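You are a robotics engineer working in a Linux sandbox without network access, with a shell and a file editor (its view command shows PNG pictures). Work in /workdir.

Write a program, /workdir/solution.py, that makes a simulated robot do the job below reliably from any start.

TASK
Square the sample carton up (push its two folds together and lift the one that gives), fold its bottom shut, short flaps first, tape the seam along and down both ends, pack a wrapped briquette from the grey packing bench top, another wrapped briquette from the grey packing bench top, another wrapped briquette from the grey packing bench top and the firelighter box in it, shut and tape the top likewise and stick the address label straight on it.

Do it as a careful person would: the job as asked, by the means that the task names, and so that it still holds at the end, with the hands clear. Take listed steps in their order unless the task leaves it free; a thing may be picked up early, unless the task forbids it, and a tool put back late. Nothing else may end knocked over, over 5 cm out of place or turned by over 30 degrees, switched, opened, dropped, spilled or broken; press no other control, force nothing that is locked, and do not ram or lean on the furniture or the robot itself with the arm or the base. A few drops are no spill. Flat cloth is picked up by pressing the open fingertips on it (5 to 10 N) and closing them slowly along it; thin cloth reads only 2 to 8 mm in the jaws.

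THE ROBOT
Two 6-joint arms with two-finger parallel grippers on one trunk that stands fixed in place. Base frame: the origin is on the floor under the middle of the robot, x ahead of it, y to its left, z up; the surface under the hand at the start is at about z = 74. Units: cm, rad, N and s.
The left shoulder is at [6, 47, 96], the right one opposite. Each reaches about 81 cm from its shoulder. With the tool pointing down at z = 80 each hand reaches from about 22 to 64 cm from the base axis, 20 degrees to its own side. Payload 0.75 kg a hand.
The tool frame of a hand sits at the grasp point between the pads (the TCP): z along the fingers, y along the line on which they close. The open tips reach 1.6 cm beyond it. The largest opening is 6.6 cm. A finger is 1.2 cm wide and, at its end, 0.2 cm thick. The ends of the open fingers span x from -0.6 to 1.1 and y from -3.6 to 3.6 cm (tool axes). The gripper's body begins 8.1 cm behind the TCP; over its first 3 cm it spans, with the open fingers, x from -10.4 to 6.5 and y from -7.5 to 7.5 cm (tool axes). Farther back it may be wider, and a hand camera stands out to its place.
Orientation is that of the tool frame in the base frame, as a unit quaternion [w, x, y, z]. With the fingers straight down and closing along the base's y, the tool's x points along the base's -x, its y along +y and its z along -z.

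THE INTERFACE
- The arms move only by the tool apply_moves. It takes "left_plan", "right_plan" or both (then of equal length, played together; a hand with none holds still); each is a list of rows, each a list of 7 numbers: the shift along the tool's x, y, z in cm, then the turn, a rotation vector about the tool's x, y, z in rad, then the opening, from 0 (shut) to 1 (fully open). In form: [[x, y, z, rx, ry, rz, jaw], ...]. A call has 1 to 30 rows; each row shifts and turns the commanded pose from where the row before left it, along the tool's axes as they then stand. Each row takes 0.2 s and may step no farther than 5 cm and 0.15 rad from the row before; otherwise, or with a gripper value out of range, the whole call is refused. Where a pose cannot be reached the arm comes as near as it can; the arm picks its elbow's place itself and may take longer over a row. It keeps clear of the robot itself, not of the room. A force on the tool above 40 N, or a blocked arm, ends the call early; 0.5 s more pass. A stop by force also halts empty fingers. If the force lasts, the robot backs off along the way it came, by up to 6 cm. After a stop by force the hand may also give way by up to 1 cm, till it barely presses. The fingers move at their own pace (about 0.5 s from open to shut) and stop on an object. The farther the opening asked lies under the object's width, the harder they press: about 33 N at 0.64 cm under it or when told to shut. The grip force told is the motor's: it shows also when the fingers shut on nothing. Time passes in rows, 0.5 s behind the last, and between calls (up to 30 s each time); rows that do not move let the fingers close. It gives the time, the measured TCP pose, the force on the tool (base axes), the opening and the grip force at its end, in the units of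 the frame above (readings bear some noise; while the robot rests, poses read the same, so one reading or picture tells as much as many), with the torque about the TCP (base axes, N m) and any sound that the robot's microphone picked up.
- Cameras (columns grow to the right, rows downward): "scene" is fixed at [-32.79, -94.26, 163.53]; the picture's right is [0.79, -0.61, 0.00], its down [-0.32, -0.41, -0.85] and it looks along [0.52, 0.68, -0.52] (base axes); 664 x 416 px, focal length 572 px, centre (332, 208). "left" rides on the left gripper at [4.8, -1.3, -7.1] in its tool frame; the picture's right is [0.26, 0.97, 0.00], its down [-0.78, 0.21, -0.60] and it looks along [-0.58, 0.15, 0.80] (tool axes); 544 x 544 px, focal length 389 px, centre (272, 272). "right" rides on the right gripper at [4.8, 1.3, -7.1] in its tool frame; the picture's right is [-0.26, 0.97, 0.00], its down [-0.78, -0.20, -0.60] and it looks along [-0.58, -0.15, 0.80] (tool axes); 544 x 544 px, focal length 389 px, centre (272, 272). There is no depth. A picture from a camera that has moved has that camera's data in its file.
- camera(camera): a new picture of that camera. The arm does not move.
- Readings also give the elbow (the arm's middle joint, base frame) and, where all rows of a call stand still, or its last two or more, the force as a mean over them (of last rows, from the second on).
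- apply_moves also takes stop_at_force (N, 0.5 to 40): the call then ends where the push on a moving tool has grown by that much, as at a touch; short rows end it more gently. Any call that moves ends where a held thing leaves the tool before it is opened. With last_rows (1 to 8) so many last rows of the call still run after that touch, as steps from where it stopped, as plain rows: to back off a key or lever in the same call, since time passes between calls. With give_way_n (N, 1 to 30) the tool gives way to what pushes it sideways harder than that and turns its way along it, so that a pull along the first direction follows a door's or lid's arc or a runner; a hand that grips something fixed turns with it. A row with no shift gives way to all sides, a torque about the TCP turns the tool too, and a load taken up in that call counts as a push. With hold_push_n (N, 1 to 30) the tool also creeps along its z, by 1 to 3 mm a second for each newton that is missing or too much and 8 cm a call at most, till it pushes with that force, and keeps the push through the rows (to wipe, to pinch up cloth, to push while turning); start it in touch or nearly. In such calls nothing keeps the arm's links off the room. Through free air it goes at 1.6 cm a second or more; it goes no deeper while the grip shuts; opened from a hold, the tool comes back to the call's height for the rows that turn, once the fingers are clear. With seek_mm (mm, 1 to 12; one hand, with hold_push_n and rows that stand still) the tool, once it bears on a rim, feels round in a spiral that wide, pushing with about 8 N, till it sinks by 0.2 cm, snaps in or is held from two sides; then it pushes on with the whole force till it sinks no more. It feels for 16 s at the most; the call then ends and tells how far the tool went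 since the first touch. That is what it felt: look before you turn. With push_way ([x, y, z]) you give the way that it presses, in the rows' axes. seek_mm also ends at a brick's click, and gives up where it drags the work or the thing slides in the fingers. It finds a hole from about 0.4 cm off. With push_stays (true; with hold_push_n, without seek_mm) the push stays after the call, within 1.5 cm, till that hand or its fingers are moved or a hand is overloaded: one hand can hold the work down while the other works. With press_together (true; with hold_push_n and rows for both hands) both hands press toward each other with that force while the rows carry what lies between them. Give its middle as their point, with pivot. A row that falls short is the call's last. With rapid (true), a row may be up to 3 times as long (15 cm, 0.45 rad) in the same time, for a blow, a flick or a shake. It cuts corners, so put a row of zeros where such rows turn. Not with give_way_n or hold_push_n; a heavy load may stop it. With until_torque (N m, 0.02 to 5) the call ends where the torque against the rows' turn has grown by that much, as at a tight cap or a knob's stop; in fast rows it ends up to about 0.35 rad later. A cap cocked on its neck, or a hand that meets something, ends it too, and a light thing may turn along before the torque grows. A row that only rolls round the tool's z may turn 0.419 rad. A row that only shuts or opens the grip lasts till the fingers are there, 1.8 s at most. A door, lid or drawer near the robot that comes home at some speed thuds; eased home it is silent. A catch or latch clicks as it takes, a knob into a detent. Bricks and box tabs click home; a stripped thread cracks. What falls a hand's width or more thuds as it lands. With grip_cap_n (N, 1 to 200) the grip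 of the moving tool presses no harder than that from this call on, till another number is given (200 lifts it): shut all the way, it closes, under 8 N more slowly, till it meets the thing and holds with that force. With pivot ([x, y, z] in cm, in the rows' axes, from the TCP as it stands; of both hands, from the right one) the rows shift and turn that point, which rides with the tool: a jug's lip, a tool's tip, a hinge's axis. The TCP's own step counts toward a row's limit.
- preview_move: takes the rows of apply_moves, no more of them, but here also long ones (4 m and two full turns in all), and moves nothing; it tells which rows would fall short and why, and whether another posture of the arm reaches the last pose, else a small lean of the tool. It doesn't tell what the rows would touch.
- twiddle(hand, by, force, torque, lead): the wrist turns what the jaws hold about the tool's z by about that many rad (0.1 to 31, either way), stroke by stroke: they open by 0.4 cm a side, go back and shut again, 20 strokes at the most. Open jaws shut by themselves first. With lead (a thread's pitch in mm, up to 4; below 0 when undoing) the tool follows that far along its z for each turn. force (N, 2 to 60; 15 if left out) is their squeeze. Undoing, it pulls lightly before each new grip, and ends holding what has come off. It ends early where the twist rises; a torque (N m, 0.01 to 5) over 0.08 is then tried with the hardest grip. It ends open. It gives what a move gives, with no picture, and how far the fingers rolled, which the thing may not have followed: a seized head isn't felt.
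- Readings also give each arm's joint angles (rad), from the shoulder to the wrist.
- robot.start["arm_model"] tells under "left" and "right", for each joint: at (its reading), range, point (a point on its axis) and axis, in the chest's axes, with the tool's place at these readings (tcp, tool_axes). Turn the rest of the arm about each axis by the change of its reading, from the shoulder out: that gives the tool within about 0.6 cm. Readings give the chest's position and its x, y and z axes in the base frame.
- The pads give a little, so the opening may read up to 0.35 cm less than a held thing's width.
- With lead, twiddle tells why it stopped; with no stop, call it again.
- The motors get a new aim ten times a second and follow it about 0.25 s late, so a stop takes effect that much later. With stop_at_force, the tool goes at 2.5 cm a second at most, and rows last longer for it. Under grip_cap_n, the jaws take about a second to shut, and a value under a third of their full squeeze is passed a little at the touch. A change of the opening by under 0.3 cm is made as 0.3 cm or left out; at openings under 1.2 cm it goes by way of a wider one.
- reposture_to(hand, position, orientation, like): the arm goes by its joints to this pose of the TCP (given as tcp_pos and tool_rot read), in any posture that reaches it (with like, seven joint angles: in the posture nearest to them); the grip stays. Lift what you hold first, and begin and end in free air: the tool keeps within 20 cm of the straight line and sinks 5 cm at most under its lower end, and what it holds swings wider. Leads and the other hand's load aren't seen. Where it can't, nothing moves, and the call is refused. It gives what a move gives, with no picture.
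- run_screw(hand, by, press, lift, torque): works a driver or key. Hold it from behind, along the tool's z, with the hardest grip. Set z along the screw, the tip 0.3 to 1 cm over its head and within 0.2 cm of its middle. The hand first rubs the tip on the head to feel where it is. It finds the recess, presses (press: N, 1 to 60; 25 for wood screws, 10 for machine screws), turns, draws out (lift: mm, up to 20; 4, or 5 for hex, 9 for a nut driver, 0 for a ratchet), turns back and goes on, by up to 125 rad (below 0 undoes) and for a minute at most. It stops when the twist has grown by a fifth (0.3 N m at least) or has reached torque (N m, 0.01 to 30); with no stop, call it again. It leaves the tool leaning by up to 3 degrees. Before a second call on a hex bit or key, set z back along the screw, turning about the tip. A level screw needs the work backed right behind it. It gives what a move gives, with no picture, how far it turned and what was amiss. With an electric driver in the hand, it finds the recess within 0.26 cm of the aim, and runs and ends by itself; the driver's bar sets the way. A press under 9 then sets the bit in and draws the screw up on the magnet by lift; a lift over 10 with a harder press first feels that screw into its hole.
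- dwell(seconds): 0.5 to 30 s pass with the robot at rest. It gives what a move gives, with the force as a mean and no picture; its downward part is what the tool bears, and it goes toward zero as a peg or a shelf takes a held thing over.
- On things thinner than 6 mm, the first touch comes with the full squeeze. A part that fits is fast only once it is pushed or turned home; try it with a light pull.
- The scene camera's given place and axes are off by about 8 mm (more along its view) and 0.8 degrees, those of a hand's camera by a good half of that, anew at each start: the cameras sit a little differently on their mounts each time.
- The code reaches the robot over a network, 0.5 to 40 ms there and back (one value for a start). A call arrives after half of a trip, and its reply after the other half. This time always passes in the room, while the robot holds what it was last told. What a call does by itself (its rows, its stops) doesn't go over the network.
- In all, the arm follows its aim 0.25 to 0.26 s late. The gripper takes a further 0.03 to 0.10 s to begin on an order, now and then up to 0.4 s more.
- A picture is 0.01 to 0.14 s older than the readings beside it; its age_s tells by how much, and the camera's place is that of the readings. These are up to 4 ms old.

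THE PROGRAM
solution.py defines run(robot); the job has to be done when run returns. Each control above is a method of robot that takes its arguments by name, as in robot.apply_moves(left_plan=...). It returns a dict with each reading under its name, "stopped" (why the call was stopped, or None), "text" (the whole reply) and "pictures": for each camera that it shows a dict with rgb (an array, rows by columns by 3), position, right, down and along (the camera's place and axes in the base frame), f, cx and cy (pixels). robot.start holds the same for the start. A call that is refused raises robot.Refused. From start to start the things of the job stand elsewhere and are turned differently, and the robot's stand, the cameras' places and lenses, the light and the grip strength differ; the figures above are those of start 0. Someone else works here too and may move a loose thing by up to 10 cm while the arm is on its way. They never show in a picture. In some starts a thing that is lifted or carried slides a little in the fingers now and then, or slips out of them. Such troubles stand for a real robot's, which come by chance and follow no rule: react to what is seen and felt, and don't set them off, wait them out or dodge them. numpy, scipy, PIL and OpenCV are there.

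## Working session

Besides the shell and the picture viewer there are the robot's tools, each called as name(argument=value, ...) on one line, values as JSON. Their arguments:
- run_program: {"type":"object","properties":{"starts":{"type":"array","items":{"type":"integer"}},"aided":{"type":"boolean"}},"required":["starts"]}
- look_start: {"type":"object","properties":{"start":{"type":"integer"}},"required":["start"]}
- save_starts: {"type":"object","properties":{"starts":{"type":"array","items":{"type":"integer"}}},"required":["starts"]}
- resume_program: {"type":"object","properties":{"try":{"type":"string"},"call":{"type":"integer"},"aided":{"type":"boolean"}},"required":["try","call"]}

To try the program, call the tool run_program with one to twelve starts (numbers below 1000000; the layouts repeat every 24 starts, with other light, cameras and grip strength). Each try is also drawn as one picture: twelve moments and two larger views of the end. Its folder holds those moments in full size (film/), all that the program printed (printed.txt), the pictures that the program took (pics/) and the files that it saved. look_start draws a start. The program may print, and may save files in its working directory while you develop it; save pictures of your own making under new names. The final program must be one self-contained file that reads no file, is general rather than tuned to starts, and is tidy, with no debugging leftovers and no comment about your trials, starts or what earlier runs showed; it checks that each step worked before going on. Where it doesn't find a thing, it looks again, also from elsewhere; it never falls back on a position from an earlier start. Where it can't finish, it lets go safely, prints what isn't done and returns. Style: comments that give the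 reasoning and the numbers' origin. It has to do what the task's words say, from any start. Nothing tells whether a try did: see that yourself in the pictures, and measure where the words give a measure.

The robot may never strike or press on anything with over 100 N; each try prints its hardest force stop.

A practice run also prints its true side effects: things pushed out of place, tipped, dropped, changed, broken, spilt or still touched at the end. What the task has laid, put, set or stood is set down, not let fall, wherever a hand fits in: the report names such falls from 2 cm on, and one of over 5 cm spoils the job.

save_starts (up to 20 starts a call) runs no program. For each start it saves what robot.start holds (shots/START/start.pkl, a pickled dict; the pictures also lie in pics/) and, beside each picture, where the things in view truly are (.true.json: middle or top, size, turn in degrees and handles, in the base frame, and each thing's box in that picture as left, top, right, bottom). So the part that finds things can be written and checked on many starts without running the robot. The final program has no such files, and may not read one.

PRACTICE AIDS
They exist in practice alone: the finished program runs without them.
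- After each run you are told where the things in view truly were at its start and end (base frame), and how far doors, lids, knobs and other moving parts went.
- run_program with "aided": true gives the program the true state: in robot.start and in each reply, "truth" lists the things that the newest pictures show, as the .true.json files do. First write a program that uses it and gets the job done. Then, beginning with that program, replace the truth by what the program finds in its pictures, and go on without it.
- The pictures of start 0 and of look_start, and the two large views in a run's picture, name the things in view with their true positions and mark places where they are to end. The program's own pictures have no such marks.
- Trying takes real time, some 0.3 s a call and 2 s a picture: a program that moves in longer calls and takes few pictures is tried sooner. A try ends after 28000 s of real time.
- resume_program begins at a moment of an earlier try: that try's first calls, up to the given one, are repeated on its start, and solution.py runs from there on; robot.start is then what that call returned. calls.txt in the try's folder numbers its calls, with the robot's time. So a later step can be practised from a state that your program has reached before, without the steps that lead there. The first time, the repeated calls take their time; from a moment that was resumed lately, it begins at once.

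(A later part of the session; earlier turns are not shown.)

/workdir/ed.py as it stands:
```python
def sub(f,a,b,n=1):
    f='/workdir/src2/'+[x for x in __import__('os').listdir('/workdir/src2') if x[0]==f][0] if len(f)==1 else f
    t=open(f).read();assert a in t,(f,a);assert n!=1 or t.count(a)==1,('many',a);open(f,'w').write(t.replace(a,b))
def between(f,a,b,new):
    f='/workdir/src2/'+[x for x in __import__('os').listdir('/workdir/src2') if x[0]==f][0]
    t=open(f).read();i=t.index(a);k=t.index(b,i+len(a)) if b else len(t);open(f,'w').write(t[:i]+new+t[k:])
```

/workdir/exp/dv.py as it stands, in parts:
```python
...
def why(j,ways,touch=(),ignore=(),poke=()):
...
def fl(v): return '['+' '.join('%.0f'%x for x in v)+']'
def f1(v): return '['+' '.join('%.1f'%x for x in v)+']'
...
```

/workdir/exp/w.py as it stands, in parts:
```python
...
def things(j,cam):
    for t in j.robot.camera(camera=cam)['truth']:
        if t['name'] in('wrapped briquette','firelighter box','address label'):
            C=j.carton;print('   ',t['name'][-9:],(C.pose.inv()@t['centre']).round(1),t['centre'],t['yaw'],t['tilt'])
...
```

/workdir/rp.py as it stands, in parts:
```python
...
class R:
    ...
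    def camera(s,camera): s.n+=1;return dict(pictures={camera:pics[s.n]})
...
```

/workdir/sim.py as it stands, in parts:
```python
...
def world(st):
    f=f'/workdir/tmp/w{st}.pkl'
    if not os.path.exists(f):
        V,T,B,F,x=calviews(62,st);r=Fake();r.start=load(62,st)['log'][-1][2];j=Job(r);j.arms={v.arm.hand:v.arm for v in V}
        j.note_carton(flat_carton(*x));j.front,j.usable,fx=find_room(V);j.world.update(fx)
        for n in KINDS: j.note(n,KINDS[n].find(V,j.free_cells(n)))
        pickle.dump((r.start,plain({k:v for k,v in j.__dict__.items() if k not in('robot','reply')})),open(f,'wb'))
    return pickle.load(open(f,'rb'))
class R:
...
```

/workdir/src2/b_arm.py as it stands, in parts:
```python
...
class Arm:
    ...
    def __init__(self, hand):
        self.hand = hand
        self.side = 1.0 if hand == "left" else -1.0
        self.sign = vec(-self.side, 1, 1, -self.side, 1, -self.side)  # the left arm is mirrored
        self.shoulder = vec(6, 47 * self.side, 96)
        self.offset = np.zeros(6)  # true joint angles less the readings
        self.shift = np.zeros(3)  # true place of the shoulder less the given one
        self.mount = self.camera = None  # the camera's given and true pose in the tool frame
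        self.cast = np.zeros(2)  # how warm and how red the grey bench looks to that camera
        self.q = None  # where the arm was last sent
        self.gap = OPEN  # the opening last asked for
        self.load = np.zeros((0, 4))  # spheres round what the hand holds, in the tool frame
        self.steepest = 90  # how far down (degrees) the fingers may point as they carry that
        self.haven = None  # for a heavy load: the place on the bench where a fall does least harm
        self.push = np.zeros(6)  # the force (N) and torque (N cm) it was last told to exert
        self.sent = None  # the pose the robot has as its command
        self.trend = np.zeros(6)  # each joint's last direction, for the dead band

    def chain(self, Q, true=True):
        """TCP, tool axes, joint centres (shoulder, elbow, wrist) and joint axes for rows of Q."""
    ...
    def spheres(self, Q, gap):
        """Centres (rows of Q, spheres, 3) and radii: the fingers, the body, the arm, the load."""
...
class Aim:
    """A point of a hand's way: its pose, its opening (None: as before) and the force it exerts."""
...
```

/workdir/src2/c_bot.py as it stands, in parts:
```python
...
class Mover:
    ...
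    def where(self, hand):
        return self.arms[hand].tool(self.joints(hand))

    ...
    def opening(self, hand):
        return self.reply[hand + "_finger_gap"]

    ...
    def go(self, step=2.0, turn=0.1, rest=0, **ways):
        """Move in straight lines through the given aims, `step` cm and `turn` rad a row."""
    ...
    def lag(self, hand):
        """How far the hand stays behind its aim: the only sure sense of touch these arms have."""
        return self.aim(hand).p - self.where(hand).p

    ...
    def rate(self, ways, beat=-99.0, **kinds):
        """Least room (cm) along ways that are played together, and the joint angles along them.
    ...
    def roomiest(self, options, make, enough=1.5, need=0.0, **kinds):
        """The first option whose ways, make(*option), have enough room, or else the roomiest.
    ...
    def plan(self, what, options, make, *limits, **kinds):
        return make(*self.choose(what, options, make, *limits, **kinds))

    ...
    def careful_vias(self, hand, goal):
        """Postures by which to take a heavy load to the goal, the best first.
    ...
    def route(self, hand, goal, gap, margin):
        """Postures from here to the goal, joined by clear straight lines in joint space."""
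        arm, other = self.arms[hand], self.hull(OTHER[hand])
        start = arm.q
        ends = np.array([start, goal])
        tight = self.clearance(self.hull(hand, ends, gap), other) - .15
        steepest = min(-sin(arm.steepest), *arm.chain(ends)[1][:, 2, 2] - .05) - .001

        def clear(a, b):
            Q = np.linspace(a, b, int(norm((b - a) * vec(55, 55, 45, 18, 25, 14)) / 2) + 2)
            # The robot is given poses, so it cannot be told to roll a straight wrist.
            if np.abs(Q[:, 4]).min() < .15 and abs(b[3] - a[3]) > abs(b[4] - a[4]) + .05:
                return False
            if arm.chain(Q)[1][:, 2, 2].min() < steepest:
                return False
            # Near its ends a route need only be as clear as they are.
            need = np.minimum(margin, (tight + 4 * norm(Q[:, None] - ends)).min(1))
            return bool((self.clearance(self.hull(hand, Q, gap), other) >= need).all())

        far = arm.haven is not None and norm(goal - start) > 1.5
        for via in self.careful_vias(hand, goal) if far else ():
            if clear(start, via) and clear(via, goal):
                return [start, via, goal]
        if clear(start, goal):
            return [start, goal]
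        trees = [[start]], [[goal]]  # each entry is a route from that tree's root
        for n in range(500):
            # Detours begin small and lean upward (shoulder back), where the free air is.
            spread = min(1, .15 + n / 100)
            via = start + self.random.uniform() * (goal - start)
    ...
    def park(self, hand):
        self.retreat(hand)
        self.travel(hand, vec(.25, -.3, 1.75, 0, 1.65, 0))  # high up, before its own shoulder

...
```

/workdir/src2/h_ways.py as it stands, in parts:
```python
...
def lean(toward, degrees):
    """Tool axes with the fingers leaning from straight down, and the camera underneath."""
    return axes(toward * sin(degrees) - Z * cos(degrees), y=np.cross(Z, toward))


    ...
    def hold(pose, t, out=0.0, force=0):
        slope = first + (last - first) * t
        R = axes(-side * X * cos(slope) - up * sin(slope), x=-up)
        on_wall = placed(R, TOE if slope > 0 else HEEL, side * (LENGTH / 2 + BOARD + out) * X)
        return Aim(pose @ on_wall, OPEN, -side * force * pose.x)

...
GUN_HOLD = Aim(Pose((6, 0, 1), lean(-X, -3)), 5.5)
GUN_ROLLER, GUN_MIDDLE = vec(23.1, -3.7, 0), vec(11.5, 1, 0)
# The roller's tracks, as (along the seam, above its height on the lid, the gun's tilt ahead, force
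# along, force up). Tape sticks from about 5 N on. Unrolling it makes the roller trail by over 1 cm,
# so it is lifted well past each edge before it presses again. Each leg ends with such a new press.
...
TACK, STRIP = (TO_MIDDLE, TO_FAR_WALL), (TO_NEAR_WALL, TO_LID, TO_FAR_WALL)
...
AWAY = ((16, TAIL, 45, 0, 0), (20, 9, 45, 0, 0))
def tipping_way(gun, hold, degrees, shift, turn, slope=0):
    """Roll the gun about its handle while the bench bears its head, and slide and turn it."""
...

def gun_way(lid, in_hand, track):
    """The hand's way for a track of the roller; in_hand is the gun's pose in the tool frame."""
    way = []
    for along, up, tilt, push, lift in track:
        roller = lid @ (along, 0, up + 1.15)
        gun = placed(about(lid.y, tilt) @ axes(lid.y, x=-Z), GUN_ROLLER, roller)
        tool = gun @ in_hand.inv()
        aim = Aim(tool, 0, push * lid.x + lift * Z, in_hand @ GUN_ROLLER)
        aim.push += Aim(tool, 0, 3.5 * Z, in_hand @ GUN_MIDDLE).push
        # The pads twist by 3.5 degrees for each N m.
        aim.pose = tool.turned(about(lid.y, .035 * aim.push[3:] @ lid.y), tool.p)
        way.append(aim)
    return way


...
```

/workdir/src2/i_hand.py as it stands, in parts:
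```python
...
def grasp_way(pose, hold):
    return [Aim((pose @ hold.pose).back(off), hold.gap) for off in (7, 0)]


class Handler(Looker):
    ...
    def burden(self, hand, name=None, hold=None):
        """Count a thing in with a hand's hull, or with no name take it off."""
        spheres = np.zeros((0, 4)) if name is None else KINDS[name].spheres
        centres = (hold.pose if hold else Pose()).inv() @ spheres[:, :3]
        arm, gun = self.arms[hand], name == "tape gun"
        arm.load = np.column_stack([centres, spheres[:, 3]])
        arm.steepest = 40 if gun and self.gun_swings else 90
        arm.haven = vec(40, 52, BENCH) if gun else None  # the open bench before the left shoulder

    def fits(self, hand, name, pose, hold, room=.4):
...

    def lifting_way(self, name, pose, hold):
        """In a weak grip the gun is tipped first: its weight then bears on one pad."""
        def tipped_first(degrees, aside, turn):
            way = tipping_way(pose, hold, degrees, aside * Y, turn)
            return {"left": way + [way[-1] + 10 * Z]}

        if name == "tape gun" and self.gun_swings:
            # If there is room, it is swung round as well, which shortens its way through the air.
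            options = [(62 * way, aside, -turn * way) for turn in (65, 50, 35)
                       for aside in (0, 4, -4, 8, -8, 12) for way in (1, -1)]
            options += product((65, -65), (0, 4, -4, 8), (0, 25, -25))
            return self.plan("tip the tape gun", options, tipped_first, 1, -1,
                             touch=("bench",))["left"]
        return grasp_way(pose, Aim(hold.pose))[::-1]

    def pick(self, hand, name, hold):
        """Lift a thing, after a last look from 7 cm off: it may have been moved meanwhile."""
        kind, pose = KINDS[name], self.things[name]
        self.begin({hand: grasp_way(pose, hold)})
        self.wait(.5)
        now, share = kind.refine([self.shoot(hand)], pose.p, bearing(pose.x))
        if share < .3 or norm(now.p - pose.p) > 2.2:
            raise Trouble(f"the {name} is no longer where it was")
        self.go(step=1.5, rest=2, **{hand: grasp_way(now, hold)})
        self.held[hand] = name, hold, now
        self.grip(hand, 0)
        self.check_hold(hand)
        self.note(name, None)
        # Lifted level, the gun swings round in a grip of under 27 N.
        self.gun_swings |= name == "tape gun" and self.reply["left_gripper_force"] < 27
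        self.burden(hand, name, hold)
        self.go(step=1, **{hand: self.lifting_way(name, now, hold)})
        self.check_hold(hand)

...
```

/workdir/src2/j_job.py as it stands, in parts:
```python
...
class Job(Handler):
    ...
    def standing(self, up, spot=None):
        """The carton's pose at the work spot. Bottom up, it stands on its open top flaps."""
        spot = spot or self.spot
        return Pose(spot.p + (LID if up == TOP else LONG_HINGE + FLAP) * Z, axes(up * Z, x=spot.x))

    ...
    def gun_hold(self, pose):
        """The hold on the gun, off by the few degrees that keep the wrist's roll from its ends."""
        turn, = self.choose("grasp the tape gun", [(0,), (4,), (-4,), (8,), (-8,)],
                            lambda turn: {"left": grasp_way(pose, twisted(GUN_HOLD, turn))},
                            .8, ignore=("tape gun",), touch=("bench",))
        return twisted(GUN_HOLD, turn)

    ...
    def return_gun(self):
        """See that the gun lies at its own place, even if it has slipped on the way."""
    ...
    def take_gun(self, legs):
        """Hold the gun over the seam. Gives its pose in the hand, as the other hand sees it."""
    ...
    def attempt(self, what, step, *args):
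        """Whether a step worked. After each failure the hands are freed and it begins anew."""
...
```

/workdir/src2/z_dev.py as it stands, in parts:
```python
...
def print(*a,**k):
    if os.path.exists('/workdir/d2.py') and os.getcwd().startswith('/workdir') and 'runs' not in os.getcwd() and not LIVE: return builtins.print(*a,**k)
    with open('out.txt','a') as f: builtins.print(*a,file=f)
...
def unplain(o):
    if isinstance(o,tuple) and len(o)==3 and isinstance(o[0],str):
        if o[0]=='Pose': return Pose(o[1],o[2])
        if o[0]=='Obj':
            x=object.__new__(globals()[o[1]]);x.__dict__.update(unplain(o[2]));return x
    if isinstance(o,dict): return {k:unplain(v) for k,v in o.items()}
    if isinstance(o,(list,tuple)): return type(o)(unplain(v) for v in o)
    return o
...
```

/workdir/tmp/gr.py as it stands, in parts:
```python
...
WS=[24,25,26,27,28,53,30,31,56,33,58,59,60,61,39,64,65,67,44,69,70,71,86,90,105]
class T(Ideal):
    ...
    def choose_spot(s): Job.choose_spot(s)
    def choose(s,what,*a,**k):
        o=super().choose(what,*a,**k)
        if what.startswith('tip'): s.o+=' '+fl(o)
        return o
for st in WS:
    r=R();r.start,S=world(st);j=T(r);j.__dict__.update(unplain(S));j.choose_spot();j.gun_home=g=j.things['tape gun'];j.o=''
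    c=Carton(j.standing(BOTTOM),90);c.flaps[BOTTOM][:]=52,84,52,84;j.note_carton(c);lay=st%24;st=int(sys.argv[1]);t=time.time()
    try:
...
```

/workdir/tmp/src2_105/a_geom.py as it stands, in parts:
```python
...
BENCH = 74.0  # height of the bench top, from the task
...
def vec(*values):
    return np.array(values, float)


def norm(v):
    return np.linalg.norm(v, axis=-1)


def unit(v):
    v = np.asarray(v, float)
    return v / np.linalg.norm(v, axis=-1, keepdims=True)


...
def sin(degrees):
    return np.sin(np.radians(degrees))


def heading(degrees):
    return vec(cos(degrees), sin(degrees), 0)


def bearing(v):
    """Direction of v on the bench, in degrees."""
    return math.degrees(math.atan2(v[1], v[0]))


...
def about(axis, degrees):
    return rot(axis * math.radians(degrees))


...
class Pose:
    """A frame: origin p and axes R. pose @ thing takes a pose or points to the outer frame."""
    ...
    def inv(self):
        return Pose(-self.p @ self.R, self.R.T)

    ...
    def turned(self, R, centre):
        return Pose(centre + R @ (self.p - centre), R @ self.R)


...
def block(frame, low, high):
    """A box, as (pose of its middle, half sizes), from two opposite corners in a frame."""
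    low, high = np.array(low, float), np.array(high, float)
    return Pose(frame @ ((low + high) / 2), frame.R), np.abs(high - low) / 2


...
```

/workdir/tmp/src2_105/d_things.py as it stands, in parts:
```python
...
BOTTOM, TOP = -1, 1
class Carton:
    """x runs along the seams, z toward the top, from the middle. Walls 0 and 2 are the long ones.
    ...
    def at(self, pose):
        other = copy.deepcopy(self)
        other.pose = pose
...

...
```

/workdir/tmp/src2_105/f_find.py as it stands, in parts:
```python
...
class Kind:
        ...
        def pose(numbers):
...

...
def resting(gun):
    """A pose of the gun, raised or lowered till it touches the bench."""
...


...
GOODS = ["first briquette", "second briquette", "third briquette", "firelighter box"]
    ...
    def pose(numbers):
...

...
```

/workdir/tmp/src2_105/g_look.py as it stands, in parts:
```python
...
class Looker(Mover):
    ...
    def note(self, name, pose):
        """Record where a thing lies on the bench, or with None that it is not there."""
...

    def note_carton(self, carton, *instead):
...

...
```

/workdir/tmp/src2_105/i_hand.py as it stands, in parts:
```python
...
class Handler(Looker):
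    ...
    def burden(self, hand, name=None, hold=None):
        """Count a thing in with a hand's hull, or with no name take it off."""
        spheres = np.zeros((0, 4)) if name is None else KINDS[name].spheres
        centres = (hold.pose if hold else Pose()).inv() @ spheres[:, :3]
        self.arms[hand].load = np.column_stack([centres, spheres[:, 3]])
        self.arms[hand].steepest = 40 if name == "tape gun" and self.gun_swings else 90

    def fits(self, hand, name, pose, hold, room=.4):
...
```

```bash
cd /workdir && cat > tmp/gr2.py <<'E'
src=open('/workdir/tmp/gr.py').read().split("for st in WS")[0];exec(src)
for st in WS:
    r=R();r.start,S=world(st);j=T(r);j.__dict__.update(unplain(S));j.choose_spot();j.gun_home=g=j.things['tape gun'];j.o=''
    c=Carton(j.standing(BOTTOM),90);c.flaps[BOTTOM][:]=52,84,52,84;j.note_carton(c);hold=j.gun_hold(g);q=j.rate({'left':grasp_way(g,hold)},99)[1]['left'][-1];way=np.sign(q[5]);j.note('tape gun',None);j.burden('left','tape gun',hold)
    for n in GOODS: j.note(n,None)
    A=j.arms['left'];tcp=(g@hold.pose).p
    def mk(ax,ay):
        sh=vec(ax,ay,0);turn=bearing(tcp+sh-A.shoulder)-90*way-bearing((g@hold.pose).x)
        G=[(g+t*sh).turned(about(Z,t*turn),tcp+t*sh) for t in np.linspace(0,1,5)]
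        G+=[resting(G[-1]@Pose(R=about(X,d*way))) for d in (15,30,45,60)]
        W=[x@hold.pose for x in G]
        return {'left':W+[W[-1]+8*Z]}
    j.world['bench']=[block(Pose(),(0,-150,0),(150,150,BENCH-2))]
    m,b=j.roomiest(sorted(product((0,-4,4,-8,8,-12),(0,4,-4,8,-8,12,-12)),key=lambda a:np.hypot(*a)),mk,.6,-999)
    print(st%24,fl(g.p[:2]),'%.1f'%m,fl(b),why(j,mk(*b)),f1(j.rate(mk(*b),99)[1]['left'][-1]))
E
./py tmp/gr2.py
```

```text
0 [38 66] 0.9 [-4 -4]  l/21: joint5 r0 0.9; [-0.5 0.1 2.7 -0.2 -0.7 1.7]
1 [38 49] 0.9 [-4 0]  l/21: wrist 0.9; [-0.1 -0.2 2.8 0.2 -0.5 -1.7]
2 [36 49] -1.3 [-4 4]  l/21: wrist -0.4; room r11 s44 -1.3; [-0.2 -0.2 2.8 0.2 -0.6 -1.7]
3 [30 49] 0.9 [4 0]  l/21: wrist 0.9; [-0.1 -0.2 2.8 -0.1 -0.5 -1.5]
4 [26 48] 0.6 [8 0]  l/21: wrist 0.9; room r12 s45 0.6; [-0.1 -0.2 2.8 -0.0 -0.5 -1.5]
5 [36 49] -0.2 [-4 0]  l/21: wrist -0.2; robot r16 s25 0.7; [-0.1 -0.2 2.8 0.2 -0.5 -1.8]
6 [32 40] -0.4 [0 0]  l/21: wrist 1.0; robot r16 s25 0.8; carton r11 s18 -0.4; [0.2 -0.2 2.8 0.2 -0.5 -1.7]
7 [44 70] 0.8 [0 -4]  l/21: wrist 0.8; [-0.5 0.3 2.3 -0.1 -0.5 1.8]
8 [28 46] -0.6 [4 8]  l/21: wrist 0.6; room r11 s44 -0.6; [-0.2 -0.2 2.8 0.2 -0.5 -1.7]
9 [26 64] 1.0 [8 0]  l/21: [-0.5 0.1 2.7 -0.1 -0.7 1.7]
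10 [27 44] 1.0 [8 4]  l/21: [-0.0 -0.2 2.8 0.2 -0.6 -1.7]
11 [28 53] 1.1 [4 0]  l/21: [-0.1 -0.0 2.8 0.3 -0.7 1.4]
12 [31 47] 0.9 [4 0]  l/21: wrist 0.9; [-0.0 -0.1 2.7 0.2 -0.5 -1.7]
13 [27 49] 0.6 [8 0]  l/21: wrist 0.6; [-0.1 -0.1 2.7 -0.0 -0.5 -1.5]
15 [28 58] 0.9 [8 0]  l/21: wrist 0.9; [-0.4 0.1 2.7 -0.2 -0.6 1.7]
16 [33 57] 0.8 [0 4]  l/21: wrist 0.8; [-0.5 0.0 2.7 -0.2 -0.6 1.6]
17 [31 47] -1.1 [0 4]  l/21: wrist -1.1; robot r16 s25 -0.0; [-0.1 -0.3 2.9 0.3 -0.5 -1.8]
19 [35 53] 0.7 [0 8]  l/21: wrist 0.7; [-0.4 0.1 2.7 -0.1 -0.6 1.6]
20 [38 50] 0.8 [0 0]  l/21: wrist 0.8; [-0.1 -0.1 2.7 -0.0 -0.5 -1.5]
21 [45 68] 0.9 [0 0]  l/21: wrist 0.9; [-0.5 0.3 2.3 -0.2 -0.5 1.7]
22 [26 58] 1.0 [8 4]  l/21: [-0.5 0.1 2.7 -0.1 -0.7 1.7]
23 [27 53] 0.9 [8 0]  l/21: joint5 r0 0.9; [-0.2 0.0 2.8 -0.0 -0.7 1.6]
14 [27 49] 0.8 [8 0]  l/21: wrist 0.8; [-0.1 -0.2 2.8 -0.0 -0.5 -1.5]
18 [27 43] -1.4 [8 0]  l/21: wrist -1.4; carton r11 s18 -1.0; [0.1 -0.2 2.8 0.2 -0.5 -1.8]
9 [26 65] 1.0 [8 0]  l/21: wrist 1.0; [-0.5 0.1 2.7 -0.1 -0.7 1.7]
```

```bash
cd /workdir && cat > tmp/e1.py <<'E'
from ed import *
sub('h','''def gun_way(lid, in_hand, track):
''','''def swinging_way(grasp, shoulder, shift, way_round):
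    """Swing the gun round on the bench till it lies across the arm, and tip it up by the wrist.

    The bench bears its head till its weight lies on one pad, and cannot turn it between the two.
    """
    ahead, way = heading(bearing(grasp.p + shift - shoulder)), [grasp]
    for degrees in (0, 15, 30, 45, 62):
        tool = Pose(grasp.p + shift, lean(ahead, degrees) @ about(Z, 90 * way_round))
        way.append(resting(tool @ GUN_HOLD.pose.inv()) @ GUN_HOLD.pose)
    return way


def gun_way(lid, in_hand, track):
''')
between('i','''    def lifting_way(self, name, pose, hold):''','''    def pick(self, hand, name, hold):''','''    def lifting_way(self, name, pose, hold):
        """Level, the gun's weight all but turns it in the fingers. So it is tipped up first."""
        arm = self.arms["left"]

        def swung(shift, way_round):
            way = swinging_way(pose @ hold.pose, arm.shoulder + arm.shift, shift, way_round)
            return {"left": way + [way[-1] + 8 * Z]}

        def tipped(degrees, aside, turn):
            way = tipping_way(pose, hold, degrees, aside * Y, turn)
            return {"left": way + [way[-1] + 10 * Z]}

        if name == "tape gun":
            shifts = sorted(vec(*product(range(-9, 13, 3), range(-10, 11, 2), [0])), key=norm)
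            with contextlib.suppress(Trouble):
                return self.plan("swing the tape gun round", product(shifts, (1, -1)), swung, .6,
                                 touch=("bench",))["left"]
            if self.gun_swings:  # tipped as it lies, it has a longer way through the air
                options = product((65, -65), (0, 4, -4, 8), (0, 25, -25))
                return self.plan("tip the tape gun", options, tipped, 1, -1,
                                 touch=("bench",))["left"]
        return grasp_way(pose, Aim(hold.pose))[::-1]

''')
E
PYTHONPATH=. python3 tmp/e1.py; python3 - <<'E'
t=open('tmp/gr.py').read()
t=t.replace("        return o\n","        if what.startswith('swing'): s.o+=' '+fl(o[0][:2])+why(s,a[1](*o),touch=('bench',))[6:]\n        return o\n").replace("lay=st%24;","lay=st%24;[j.note(n,None) for n in GOODS];")
open('tmp/gr.py','w').write(t)
E
./py tmp/gr.py 1 | cut -c1-250
```

```text
0 [49 72] q3.0  [0 0] joint5 r0 0.9; wrist 0.9; |n35 x39-50 y33-63 z111 st0 up-0.0 [0 0] joint5 r0 0.9; wrist 0.9; |n33 x42-49 y46-63 z111 st0 up-0.0 1s
1 [48 56] q-2.7  [0 0] wrist 0.7; |n41 x41-47 y29-59 z115 st0 up-0.0 [0 0] wrist 0.7; |n51 x40-47 y42-60 z111 st0 up-0.0 2s
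2 [46 56] q-2.7  [0 0] wrist 0.8; |n40 x41-46 y29-59 z115 st0 up-0.0 [0 0] wrist 0.8; |n51 x39-47 y42-60 z111 st0 up0.0 2s
3 [41 52] q-3.0  [3 0] wrist 0.9; |n44 x40-43 y30-58 z110 st0 up-0.0 [3 0] wrist 0.9; |n51 x39-49 y42-58 z111 st0 up-0.0 2s
4 [37 52] q-3.0  [9 0] wrist 0.8; room r7 s45 0.8; |n51 x40-46 y30-54 z115 st0 up-0.0 [9 0] wrist 0.8; room r8 s45 0.6; |n56 x41-53 y42-57 z112 st0 up0.0 3s
5 [47 54] q-2.9  [0 0] wrist 0.7; |n45 x40-47 y26-59 z115 st0 up-0.0 [0 0] wrist 0.7; |n53 x39-47 y42-59 z111 st0 up-0.0 2s
6 [43 45] q-2.6  [0 2] wrist 0.8; room r14 s45 0.9; |n43 x39-44 y28-50 z110 st0 up-0.0 [0 2] wrist 0.8; room r14 s45 0.9; |n72 x40-46 y35-52 z111 st0 up0.4 7s
7 [56 73] q2.9  [0 0] wrist 0.8; |n41 x40-56 y31-65 z116 st0 up-0.0 [0 0] wrist 0.8; |n33 x41-55 y44-65 z111 st0 up-0.0 1s
8 [39 50] q-2.8  [6 0] wrist 0.7; |n49 x41-46 y29-56 z115 st0 up-0.0 [6 0] wrist 0.7; |n51 x41-47 y42-57 z111 st0 up-0.0 2s
9 [37 64] q2.4  [3 4] wrist 1.0; |n36 x37-43 y36-62 z110 st0 up-0.0 [3 4] wrist 1.0; |n29 x40-42 y49-62 z111 st0 up0.0 1s
10 [38 47] q-2.8  [6 2] |n61 x32-44 y27-54 z130 st0 up-0.0 [6 2] |n54 x40-50 y36-54 z116 st0 up-0.0 3s
11 [39 56] q2.9  [3 4] wrist 0.8; robot r15 s25 0.8; |n38 x40-46 y30-52 z117 st0 up0.0 [3 4] wrist 0.8; robot r16 s25 0.8; |n30 x40-46 y44-56 z111 st0 up-0.0 1s
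12 [42 52] q-2.8  [3 0] wrist 0.8; |n58 x41-43 y29-57 z117 st0 up-0.0 [3 0] wrist 0.8; |n51 x40-47 y42-57 z111 st0 up0.0 2s
13 [38 52] q-3.0  [6 0] wrist 0.7; |n42 x40-43 y30-57 z111 st0 up-0.0 [6 0] wrist 0.7; |n55 x40-47 y42-57 z111 st0 up0.0 2s
15 [39 61] q2.9  [3 0] wrist 1.0; robot r15 s25 0.7; |n34 x38-44 y34-53 z114 st0 up0.0 [3 0] wrist 1.0; robot r15 s25 0.7; |n28 x40-44 y47-53 z111 st0 up-0.0 1s
16 [45 60] q2.9  [0 0] wrist 0.7; |n34 x38-47 y32-51 z112 st0 up-0.0 [0 0] wrist 0.7; |n27 x41-44 y45-52 z111 st0 up-0.0 1s
17 [42 50] q-3.0  [3 0] wrist 0.7; |n58 x41-48 y29-56 z114 st0 up-0.0 [3 0] wrist 0.7; |n51 x41-49 y43-56 z111 st0 up0.0 2s
19 [47 52] q2.8  [0 0] wrist 0.6; |n44 x41-51 y26-45 z118 st0 up0.2 [0 0] wrist 0.6; |n27 x41-47 y42-49 z111 st0 up-0.0 0s
20 [49 53] q-2.9  [0 0] wrist 0.9; |n44 x38-46 y29-58 z114 st0 up-0.0 [0 0] wrist 0.9; |n52 x41-45 y42-58 z111 st0 up0.0 2s
21 [56 68] q2.6  [0 0] wrist 0.7; |n35 x39-55 y31-61 z112 st0 up-0.0 [0 0] wrist 0.7; |n28 x41-55 y44-61 z111 st0 up-0.0 1s
22 [37 61] q2.8  [6 0] |n34 x38-44 y34-53 z113 st0 up-0.0 [6 0] |n31 x41-43 y47-53 z111 st0 up0.0 1s
23 [38 56] q3.0  [6 0] joint5 r0 0.9; |n43 x40-48 y29-49 z123 st0 up0.2 [6 0] joint5 r0 0.9; |n30 x42-47 y43-53 z111 st0 up-0.0 1s
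14 [38 52] q-3.0  [6 0] wrist 0.8; |n44 x40-43 y30-57 z111 st0 up-0.0 [6 0] wrist 0.8; |n55 x39-47 y42-57 z111 st0 up-0.0 1s
18 [38 46] q-2.9  [6 2] wrist 0.8; carton r6 s35 0.9; |n55 x39-44 y29-54 z123 st0 up-0.0 [6 2] wrist 0.8; carton r6 s35 0.9; |n52 x40-47 y38-54 z111 st0 up-0.0 3s
9 [37 64] q2.4  [3 2] robot r14 s25 0.7; |n37 x37-42 y36-60 z110 st0 up-0.0 [3 2] robot r14 s25 0.7; |n31 x40-44 y49-60 z111 st0 up-0.0 1s
```

```bash
cd /workdir && cat > tmp/e1.py <<'E'
from ed import *
sub('b','''        self.steepest = 90  # how far down (degrees) the fingers may point as they carry that
''','')
sub('i','''        arm, gun = self.arms[hand], name == "tape gun"
        arm.load = np.column_stack([centres, spheres[:, 3]])
        arm.steepest = 40 if gun and self.gun_swings else 90
        arm.haven = vec(40, 52, BENCH) if gun else None  # the open bench before the left shoulder
''','''        self.arms[hand].load = np.column_stack([centres, spheres[:, 3]])
        self.arms[hand].haven = GUN_HAVEN if name == "tape gun" else None
''')
sub('h','''GUN_ROLLER, GUN_MIDDLE = vec(23.1, -3.7, 0), vec(11.5, 1, 0)
''','''GUN_ROLLER, GUN_MIDDLE = vec(23.1, -3.7, 0), vec(11.5, 1, 0)
GUN_HAVEN = vec(40, 52, BENCH)  # the open bench before the left shoulder
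''')
sub('c','''        steepest = min(-sin(arm.steepest), *arm.chain(ends)[1][:, 2, 2] - .05) - .001
''','''        heavy = arm.haven is not None  # such a load swings round if the fingers point steeply down
        steepest = min(-sin(40), *arm.chain(ends)[1][:, 2, 2] - .05)
''')
sub('c','''            if arm.chain(Q)[1][:, 2, 2].min() < steepest:''','''            if heavy and arm.chain(Q)[1][:, 2, 2].min() < steepest:''')
sub('c','''        far = arm.haven is not None and norm(goal - start) > 1.5
        for via in self.careful_vias(hand, goal) if far else ():
''','''        for via in self.careful_vias(hand, goal) if heavy and norm(goal - start) > .8 else ():
''')
E
PYTHONPATH=. python3 tmp/e1.py; cat > exp/o.py <<'E'
def tr(j,tag):
    s=j.robot;s.camera(camera='scene');t=s.fresh.get('red tape gun')
    if not t: s.camera(camera='left');t=s.fresh.get('red tape gun')
    if not t: return print('  ',tag,'unseen')
    W=j.where('left');a,b=W.inv()@t['handles'][0],W.inv()@t['centre'];u=unit(b-a);at=a-u*a[0]/u[0]
    print(f"   {tag} #{s.n} x{a[0]:.1f} z{at[2]:.1f} {np.degrees(np.arcsin(u[2])):.0f}° F{j.reply['left_gripper_force']:.0f} g{j.opening('left'):.2f} lag",f1(j.lag('left')))
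class Job(Job):
    def check_hold(s,hand): tr(s,'h');super().check_hold(hand)
def main(j):
    s=j.robot;s.verbose=False
    j.attempt('s',j.survey);j.attempt('m',j.make_room);j.park('right')
    c=Carton(j.standing(BOTTOM),90);c.flaps[BOTTOM][:]=52,84,52,84;j.world['flat']=j.world['carton'];j.note_carton(c)
    def cyc():
        ih=j.take_gun(TACK);j.go(left=gun_way(c.lid,ih,AWAY[1:]));j.return_gun()
    for n in range(3): print('cycle');j.attempt('c',cyc)
E
./m
```

```text
(no output)
```

run_program(starts=[192,141,101,210], aided=true)

```text
start 192: the program ran to its end; ended at 429 s after 225 calls; force stops 0; side effects: none; picture: runs/107_start192/film.png
truly, at the start (base frame, cm): sample carton middle [37.6, 44.9, 74.2], turned -61.0 degrees; wrapped briquette middle [32.6, -2.4, 75.9], turned -4.0 degrees; sample carton inside top [33.7, 42.7, 81.8], turned -61.0 degrees; wrapped briquette middle [33.3, 13.9, 75.9], turned -12.0 degrees; wrapped briquette middle [37.5, 5.4, 75.9], turned -2.0 degrees; firelighter box middle [48.8, -8.9, 75.5], turned 163.0 degrees; address label middle [54.8, 13.0, 81.5], turned -128.0 degrees; sample carton left bottom flap middle [28.5, 43.8, 74.8], turned to 0.0 degrees (shut 90.0, open 0.0); sample carton front bottom flap middle [29.8, 40.6, 74.2], turned to 0.0 degrees (shut 90.0, open 0.0); sample carton left wall middle [35.9, 48.0, 74.8], turned to 2.0 degrees (shut 90.0, open 0.0); sample carton back bottom flap middle [37.1, 27.5, 75.1], turned to 0.0 degrees (shut 90.0, open 0.0); sample carton back wall middle [44.9, 31.8, 75.1], turned to 178.0 degrees (shut 90.0, open 0.0); sample carton right bottom flap middle [39.2, 24.6, 74.4], turned to -0.0 degrees (shut 90.0, open 0.0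); sample carton left top flap middle [43.3, 52.1, 74.8], turned to 0.0 degrees (shut 90.0, open 0.0); sample carton front top flap middle [45.4, 49.2, 74.2], turned to 0.0 degrees (shut 90.0, open 0.0); sample carton back top flap middle [52.7, 36.1, 75.1], turned to 0.0 degrees (shut 90.0, open 0.0)
truly, at the end (base frame, cm): sample carton middle [33.6, 37.5, 74.2], turned -94.0 degrees; wrapped briquette middle [34.9, -9.8, 75.9], turned -2.0 degrees; sample carton inside top [29.1, 37.8, 81.8], turned -94.0 degrees; wrapped briquette middle [38.6, -17.3, 75.9], turned -180.0 degrees; wrapped briquette middle [32.6, -2.4, 75.9], turned -4.0 degrees; address label middle [54.8, 13.0, 81.5], turned -128.0 degrees; red tape gun middle [46.8, 71.9, 76.9], turned 21.0 degrees; sample carton left wall middle [33.8, 41.0, 74.8], turned to 2.0 degrees (shut 90.0, open 0.0); sample carton left bottom flap middle [25.4, 41.6, 74.8], turned to 0.0 degrees (shut 90.0, open 0.0); sample carton left top flap middle [42.3, 40.3, 74.8], turned to 0.4 degrees (shut 90.0, open 0.0); sample carton back wall middle [32.4, 22.5, 75.1], turned to 178.0 degrees (shut 90.0, open 0.0); sample carton front bottom flap middle [24.7, 38.2, 74.2], turned to 0.1 degrees (shut 90.0, open 0.0); sample carton front top flap middle [42.4, 36.8, 74.2], turned to -0.0 degrees (shut 90.0, open 0.0); sample carton back bottom flap middle [23.5, 23.2, 75.1], turned to 0.0 degrees (shut 90.0, open 0.0); sample carton back top flap middle [41.3, 21.8, 75.1], turned to 0.0 degrees (shut 90.0, open 0.0); label feeder middle [56.8, 11.4, 77.7], turned -128.0 degrees
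truly, parts that move: sample carton left bottom flap turns from 90 (shut) to 0 (open) degrees: 0 at the start, 0 to 0 on the way, 0 at the end; sample carton front bottom flap turns from 90 (shut) to 0 (open) degrees: 0 at the start, 0 to 0.1 on the way, 0.1 at the end; sample carton left wall turns from 90 (shut) to 0 (open) degrees: 2 at the start, 2 to 2 on the way, 2 at the end; sample carton back bottom flap turns from 90 (shut) to 0 (open) degrees: 0 at the start, 0 to 0 on the way, 0 at the end; sample carton back wall turns from 90 (shut) to 0 (open) degrees: 178 at the start, 178 to 178 on the way, 178 at the end; sample carton right bottom flap turns from 90 (shut) to 0 (open) degrees: -0 at the start, -0 to -0 on the way, -0 at the end; sample carton left top flap turns from 90 (shut) to 0 (open) degrees: 0 at the start, 0 to 0.4 on the way, 0.4 at the end; sample carton front top flap turns from 90 (shut) to 0 (open) degrees: 0 at the start, 0 to 0.1 on the way, -0 at the end

start 141: the program ran to its end; ended at 406 s after 214 calls; force stops 0; side effects: none; picture: runs/107_start141/film.png
truly, at the start (base frame, cm): wrapped briquette middle [34.2, 14.8, 75.9], turned 20.0 degrees; sample carton inside top [33.8, 45.1, 81.8], turned -95.0 degrees; wrapped briquette middle [39.9, 5.9, 75.9], turned -11.0 degrees; wrapped briquette middle [40.5, -14.0, 75.9], turned -13.0 degrees; firelighter box middle [48.7, -3.4, 75.5], turned -15.0 degrees; address label middle [57.1, 12.7, 81.5], turned -100.0 degrees; sample carton back bottom flap middle [28.2, 30.5, 75.1], turned to 0.0 degrees (shut 90.0, open 0.0); sample carton back wall middle [37.1, 29.8, 75.1], turned to 178.0 degrees (shut 90.0, open 0.0); sample carton right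 bottom flap middle [28.3, 27.0, 74.4], turned to -0.0 degrees (shut 90.0, open 0.0); sample carton right wall middle [36.8, 26.3, 74.4], turned to 2.0 degrees (shut 90.0, open 0.0); sample carton front bottom flap middle [29.4, 45.4, 74.2], turned to 0.0 degrees (shut 90.0, open 0.0); sample carton back top flap middle [45.9, 29.1, 75.1], turned to 0.0 degrees (shut 90.0, open 0.0); sample carton left bottom flap middle [30.1, 48.9, 74.8], turned to 0.0 degrees (shut 90.0, open 0.0); sample carton left wall middle [38.5, 48.2, 74.8], turned to 2.0 degrees (shut 90.0, open 0.0); sample carton front top flap middle [47.1, 44.0, 74.2], turned to 0.0 degrees (shut 90.0, open 0.0); sample carton left top flap middle [47.0, 47.6, 74.8], turned to 0.0 degrees (shut 90.0, open 0.0)
truly, at the end (base frame, cm): wrapped briquette middle [35.3, -2.6, 75.9], turned -150.0 degrees; wrapped briquette middle [59.9, 27.8, 75.9], turned -60.0 degrees; wrapped briquette middle [40.5, -14.0, 75.9], turned -13.0 degrees; firelighter box middle [48.7, -3.4, 75.5], turned -15.0 degrees; address label middle [57.1, 12.7, 81.5], turned -100.0 degrees; red tape gun middle [54.4, 68.8, 76.9], turned -6.0 degrees; sample carton left wall middle [34.9, 40.9, 74.8], turned to 2.0 degrees (shut 90.0, open 0.0); sample carton left top flap middle [43.3, 40.1, 74.8], turned to 0.0 degrees (shut 90.0, open 0.0); sample carton left bottom flap middle [26.4, 41.7, 74.8], turned to 0.0 degrees (shut 90.0, open 0.0); sample carton front top flap middle [43.4, 36.6, 74.2], turned to 0.1 degrees (shut 90.0, open 0.0); sample carton back wall middle [33.2, 22.5, 75.1], turned to 178.0 degrees (shut 90.0, open 0.0); sample carton back bottom flap middle [24.4, 23.3, 75.1], turned to 0.0 degrees (shut 90.0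, open 0.0); sample carton back top flap middle [42.1, 21.7, 75.1], turned to 0.0 degrees (shut 90.0, open 0.0); sample carton front bottom flap middle [25.7, 38.2, 74.2], turned to 0.1 degrees (shut 90.0, open 0.0); label feeder middle [59.7, 12.3, 77.7], turned -100.0 degrees
truly, parts that move: sample carton back bottom flap turns from 90 (shut) to 0 (open) degrees: 0 at the start, 0 to 0 on the way, 0 at the end; sample carton back wall turns from 90 (shut) to 0 (open) degrees: 178 at the start, 178 to 178 on the way, 178 at the end; sample carton right bottom flap turns from 90 (shut) to 0 (open) degrees: -0 at the start, -0 to -0 on the way, -0 at the end; sample carton right wall turns from 90 (shut) to 0 (open) degrees: 2 at the start, 2 to 2 on the way, 2 at the end; sample carton front bottom flap turns from 90 (shut) to 0 (open) degrees: 0 at the start, 0 to 0.1 on the way, 0.1 at the end; sample carton back top flap turns from 90 (shut) to 0 (open) degrees: 0 at the start, 0 to 0 on the way, 0 at the end; sample carton left bottom flap turns from 90 (shut) to 0 (open) degrees: 0 at the start, 0 to 0 on the way, 0 at the end; sample carton left wall turns from 90 (shut) to 0 (open) degrees: 2 at the start, 2 to 2 on the way, 2 at the end

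start 101: the program ran to its end; ended at 451 s after 210 calls; force stops 0; side effects: none; picture: runs/107_start101/film.png
truly, at the start (base frame, cm): wrapped briquette middle [40.6, -33.5, 75.9], turned -116.0 degrees; sample carton inside top [26.9, 27.9, 81.8], turned -77.0 degrees; wrapped briquette middle [30.6, -17.7, 75.9], turned -5.0 degrees; wrapped briquette middle [26.8, -2.2, 75.9], turned 12.0 degrees; firelighter box middle [43.0, -22.2, 75.5], turned 2.0 degrees; address label middle [45.1, -7.6, 81.5], turned -107.0 degrees; label feeder middle [47.6, -8.3, 77.7], turned -107.0 degrees; sample carton back wall middle [34.5, 14.2, 75.1], turned to 178.0 degrees (shut 90.0, open 0.0); sample carton back top flap middle [43.1, 16.1, 75.1], turned to 0.0 degrees (shut 90.0, open 0.0); sample carton left wall middle [30.4, 32.3, 74.8], turned to 2.0 degrees (shut 90.0, open 0.0); sample carton front top flap middle [39.9, 30.8, 74.2], turned to 0.0 degrees (shut 90.0, open 0.0); sample carton right wall middle [35.2, 10.8, 74.4], turned to 2.0 degrees (shut 90.0, open 0.0); sample carton left top flap middle [38.7, 34.1, 74.8], turned to 0.0 degrees (shut 90.0, open 0.0); sample carton back bottom flap middle [25.8, 12.3, 75.1], turned to 0.0 degrees (shut 90.0, open 0.0); sample carton right top flap middle [43.5, 12.6, 74.4], turned to -0.0 degrees (shut 90.0, open 0.0); sample carton front bottom flap middle [22.5, 26.9, 74.2], turned to 0.0 degrees (shut 90.0, open 0.0)
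truly, at the end (base frame, cm): sample carton middle [37.9, 28.4, 74.2], turned -105.0 degrees; wrapped briquette middle [26.2, -8.4, 75.9], turned 151.0 degrees; sample carton inside top [33.6, 29.6, 81.8], turned -105.0 degrees; wrapped briquette middle [30.6, -17.7, 75.9], turned -5.0 degrees; firelighter box middle [43.0, -22.2, 75.5], turned 2.0 degrees; address label middle [45.1, -7.6, 81.5], turned -107.0 degrees; wrapped briquette middle [40.6, -33.5, 75.9], turned -116.0 degrees; red tape gun middle [43.9, 54.6, 76.9], turned 25.0 degrees; sample carton left bottom flap middle [30.6, 34.0, 74.8], turned to 0.0 degrees (shut 90.0, open 0.0); sample carton left wall middle [38.8, 31.8, 74.8], turned to 2.0 degrees (shut 90.0, open 0.0); sample carton front bottom flap middle [29.3, 30.7, 74.2], turned to 0.1 degrees (shut 90.0, open 0.0); sample carton left top flap middle [47.0, 29.6, 74.8], turned to 0.0 degrees (shut 90.0, open 0.0); sample carton right wall middle [33.0, 10.5, 74.4], turned to 2.0 degrees (shut 90.0, open 0.0); sample carton back wall middle [33.9, 13.9, 75.1], turned to 178.0 degrees (shut 90.0, open 0.0); sample carton right top flap middle [41.2, 8.3, 74.4], turned to -0.0 degrees (shut 90.0, open 0.0); sample carton right bottom flap middle [24.8, 12.8, 74.4], turned to 0.0 degrees (shut 90.0, open 0.0)
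truly, parts that move: sample carton back wall turns from 90 (shut) to 0 (open) degrees: 178 at the start, 178 to 178 on the way, 178 at the end; sample carton back top flap turns from 90 (shut) to 0 (open) degrees: 0 at the start, 0 to 0 on the way, 0 at the end; sample carton left wall turns from 90 (shut) to 0 (open) degrees: 2 at the start, 2 to 2 on the way, 2 at the end; sample carton front top flap turns from 90 (shut) to 0 (open) degrees: 0 at the start, 0 to 0.2 on the way, 0.2 at the end; sample carton right wall turns from 90 (shut) to 0 (open) degrees: 2 at the start, 2 to 2 on the way, 2 at the end; sample carton left top flap turns from 90 (shut) to 0 (open) degrees: 0 at the start, 0 to 0 on the way, 0 at the end; sample carton back bottom flap turns from 90 (shut) to 0 (open) degrees: 0 at the start, 0 to 0 on the way, 0 at the end; sample carton right top flap turns from 90 (shut) to 0 (open) degrees: -0 at the start, -0 to -0 on the way, -0 at the end

start 210: the program ran to its end; ended at 422 s after 190 calls; force stops 0; side effects: none; picture: runs/107_start210/film.png
truly, at the start (base frame, cm): wrapped briquette middle [27.0, -18.9, 75.9], turned 2.0 degrees; sample carton inside top [30.0, 21.5, 81.8], turned -90.0 degrees; wrapped briquette middle [27.0, -26.3, 75.9], turned 4.0 degrees; wrapped briquette middle [27.0, -11.5, 75.9], turned 0.0 degrees; firelighter box middle [46.0, -27.4, 75.5], turned 174.0 degrees; address label middle [44.5, -14.5, 81.5], turned -90.0 degrees; label feeder middle [47.1, -14.5, 77.7], turned -90.0 degrees; sample carton back wall middle [34.5, 6.5, 75.1], turned to 178.0 degrees (shut 90.0, open 0.0); sample carton back bottom flap middle [25.6, 6.5, 75.1], turned to 0.0 degrees (shut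 90.0, open 0.0); sample carton right wall middle [34.5, 3.0, 74.4], turned to 2.0 degrees (shut 90.0, open 0.0); sample carton back top flap middle [43.4, 6.5, 75.1], turned to 0.0 degrees (shut 90.0, open 0.0); sample carton right bottom flap middle [26.0, 3.0, 74.4], turned to -0.0 degrees (shut 90.0, open 0.0); sample carton right top flap middle [43.0, 3.0, 74.4], turned to -0.0 degrees (shut 90.0, open 0.0); sample carton left wall middle [34.5, 25.0, 74.8], turned to 2.0 degrees (shut 90.0, open 0.0); sample carton front bottom flap middle [25.6, 21.5, 74.2], turned to 0.0 degrees (shut 90.0, open 0.0); sample carton front top flap middle [43.4, 21.5, 74.2], turned to 0.0 degrees (shut 90.0, open 0.0)
truly, at the end (base frame, cm): sample carton middle [34.5, 21.5, 74.2], turned -90.0 degrees; sample carton inside top [30.0, 21.5, 81.8], turned -90.0 degrees; firelighter box middle [46.0, -27.4, 75.5], turned 174.0 degrees; address label middle [44.5, -14.5, 81.5], turned -90.0 degrees; red tape gun middle [36.1, 47.0, 76.9], turned 11.0 degrees; sample carton left bottom flap middle [26.0, 25.0, 74.8], turned to 0.0 degrees (shut 90.0, open 0.0); sample carton left wall middle [34.5, 25.0, 74.8], turned to 2.0 degrees (shut 90.0, open 0.0); sample carton front bottom flap middle [25.6, 21.5, 74.2], turned to 0.0 degrees (shut 90.0, open 0.0); sample carton back wall middle [34.5, 6.5, 75.1], turned to 178.0 degrees (shut 90.0, open 0.0); sample carton right wall middle [34.5, 3.0, 74.4], turned to 2.0 degrees (shut 90.0, open 0.0); sample carton back bottom flap middle [25.6, 6.5, 75.1], turned to 0.0 degrees (shut 90.0, open 0.0); sample carton right bottom flap middle [26.0, 3.0, 74.4], turned to -0.0 degrees (shut 90.0, open 0.0); sample carton back top flap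 middle [43.4, 6.5, 75.1], turned to 0.0 degrees (shut 90.0, open 0.0); sample carton left top flap middle [43.0, 25.0, 74.8], turned to 0.0 degrees (shut 90.0, open 0.0); sample carton front top flap middle [43.4, 21.5, 74.2], turned to 0.0 degrees (shut 90.0, open 0.0); label feeder middle [47.1, -14.5, 77.7], turned -90.0 degrees
truly, parts that move: sample carton back wall turns from 90 (shut) to 0 (open) degrees: 178 at the start, 178 to 178 on the way, 178 at the end; sample carton back bottom flap turns from 90 (shut) to 0 (open) degrees: 0 at the start, 0 to 0 on the way, 0 at the end; sample carton right wall turns from 90 (shut) to 0 (open) degrees: 2 at the start, 2 to 2 on the way, 2 at the end; sample carton back top flap turns from 90 (shut) to 0 (open) degrees: 0 at the start, 0 to 0 on the way, 0 at the end; sample carton right bottom flap turns from 90 (shut) to 0 (open) degrees: -0 at the start, -0 to -0 on the way, -0 at the end; sample carton right top flap turns from 90 (shut) to 0 (open) degrees: -0 at the start, -0 to -0 on the way, -0 at the end; sample carton left wall turns from 90 (shut) to 0 (open) degrees: 2 at the start, 2 to 2 on the way, 2 at the end; sample carton front bottom flap turns from 90 (shut) to 0 (open) degrees: 0 at the start, 0 to 0 on the way, 0 at the end
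```

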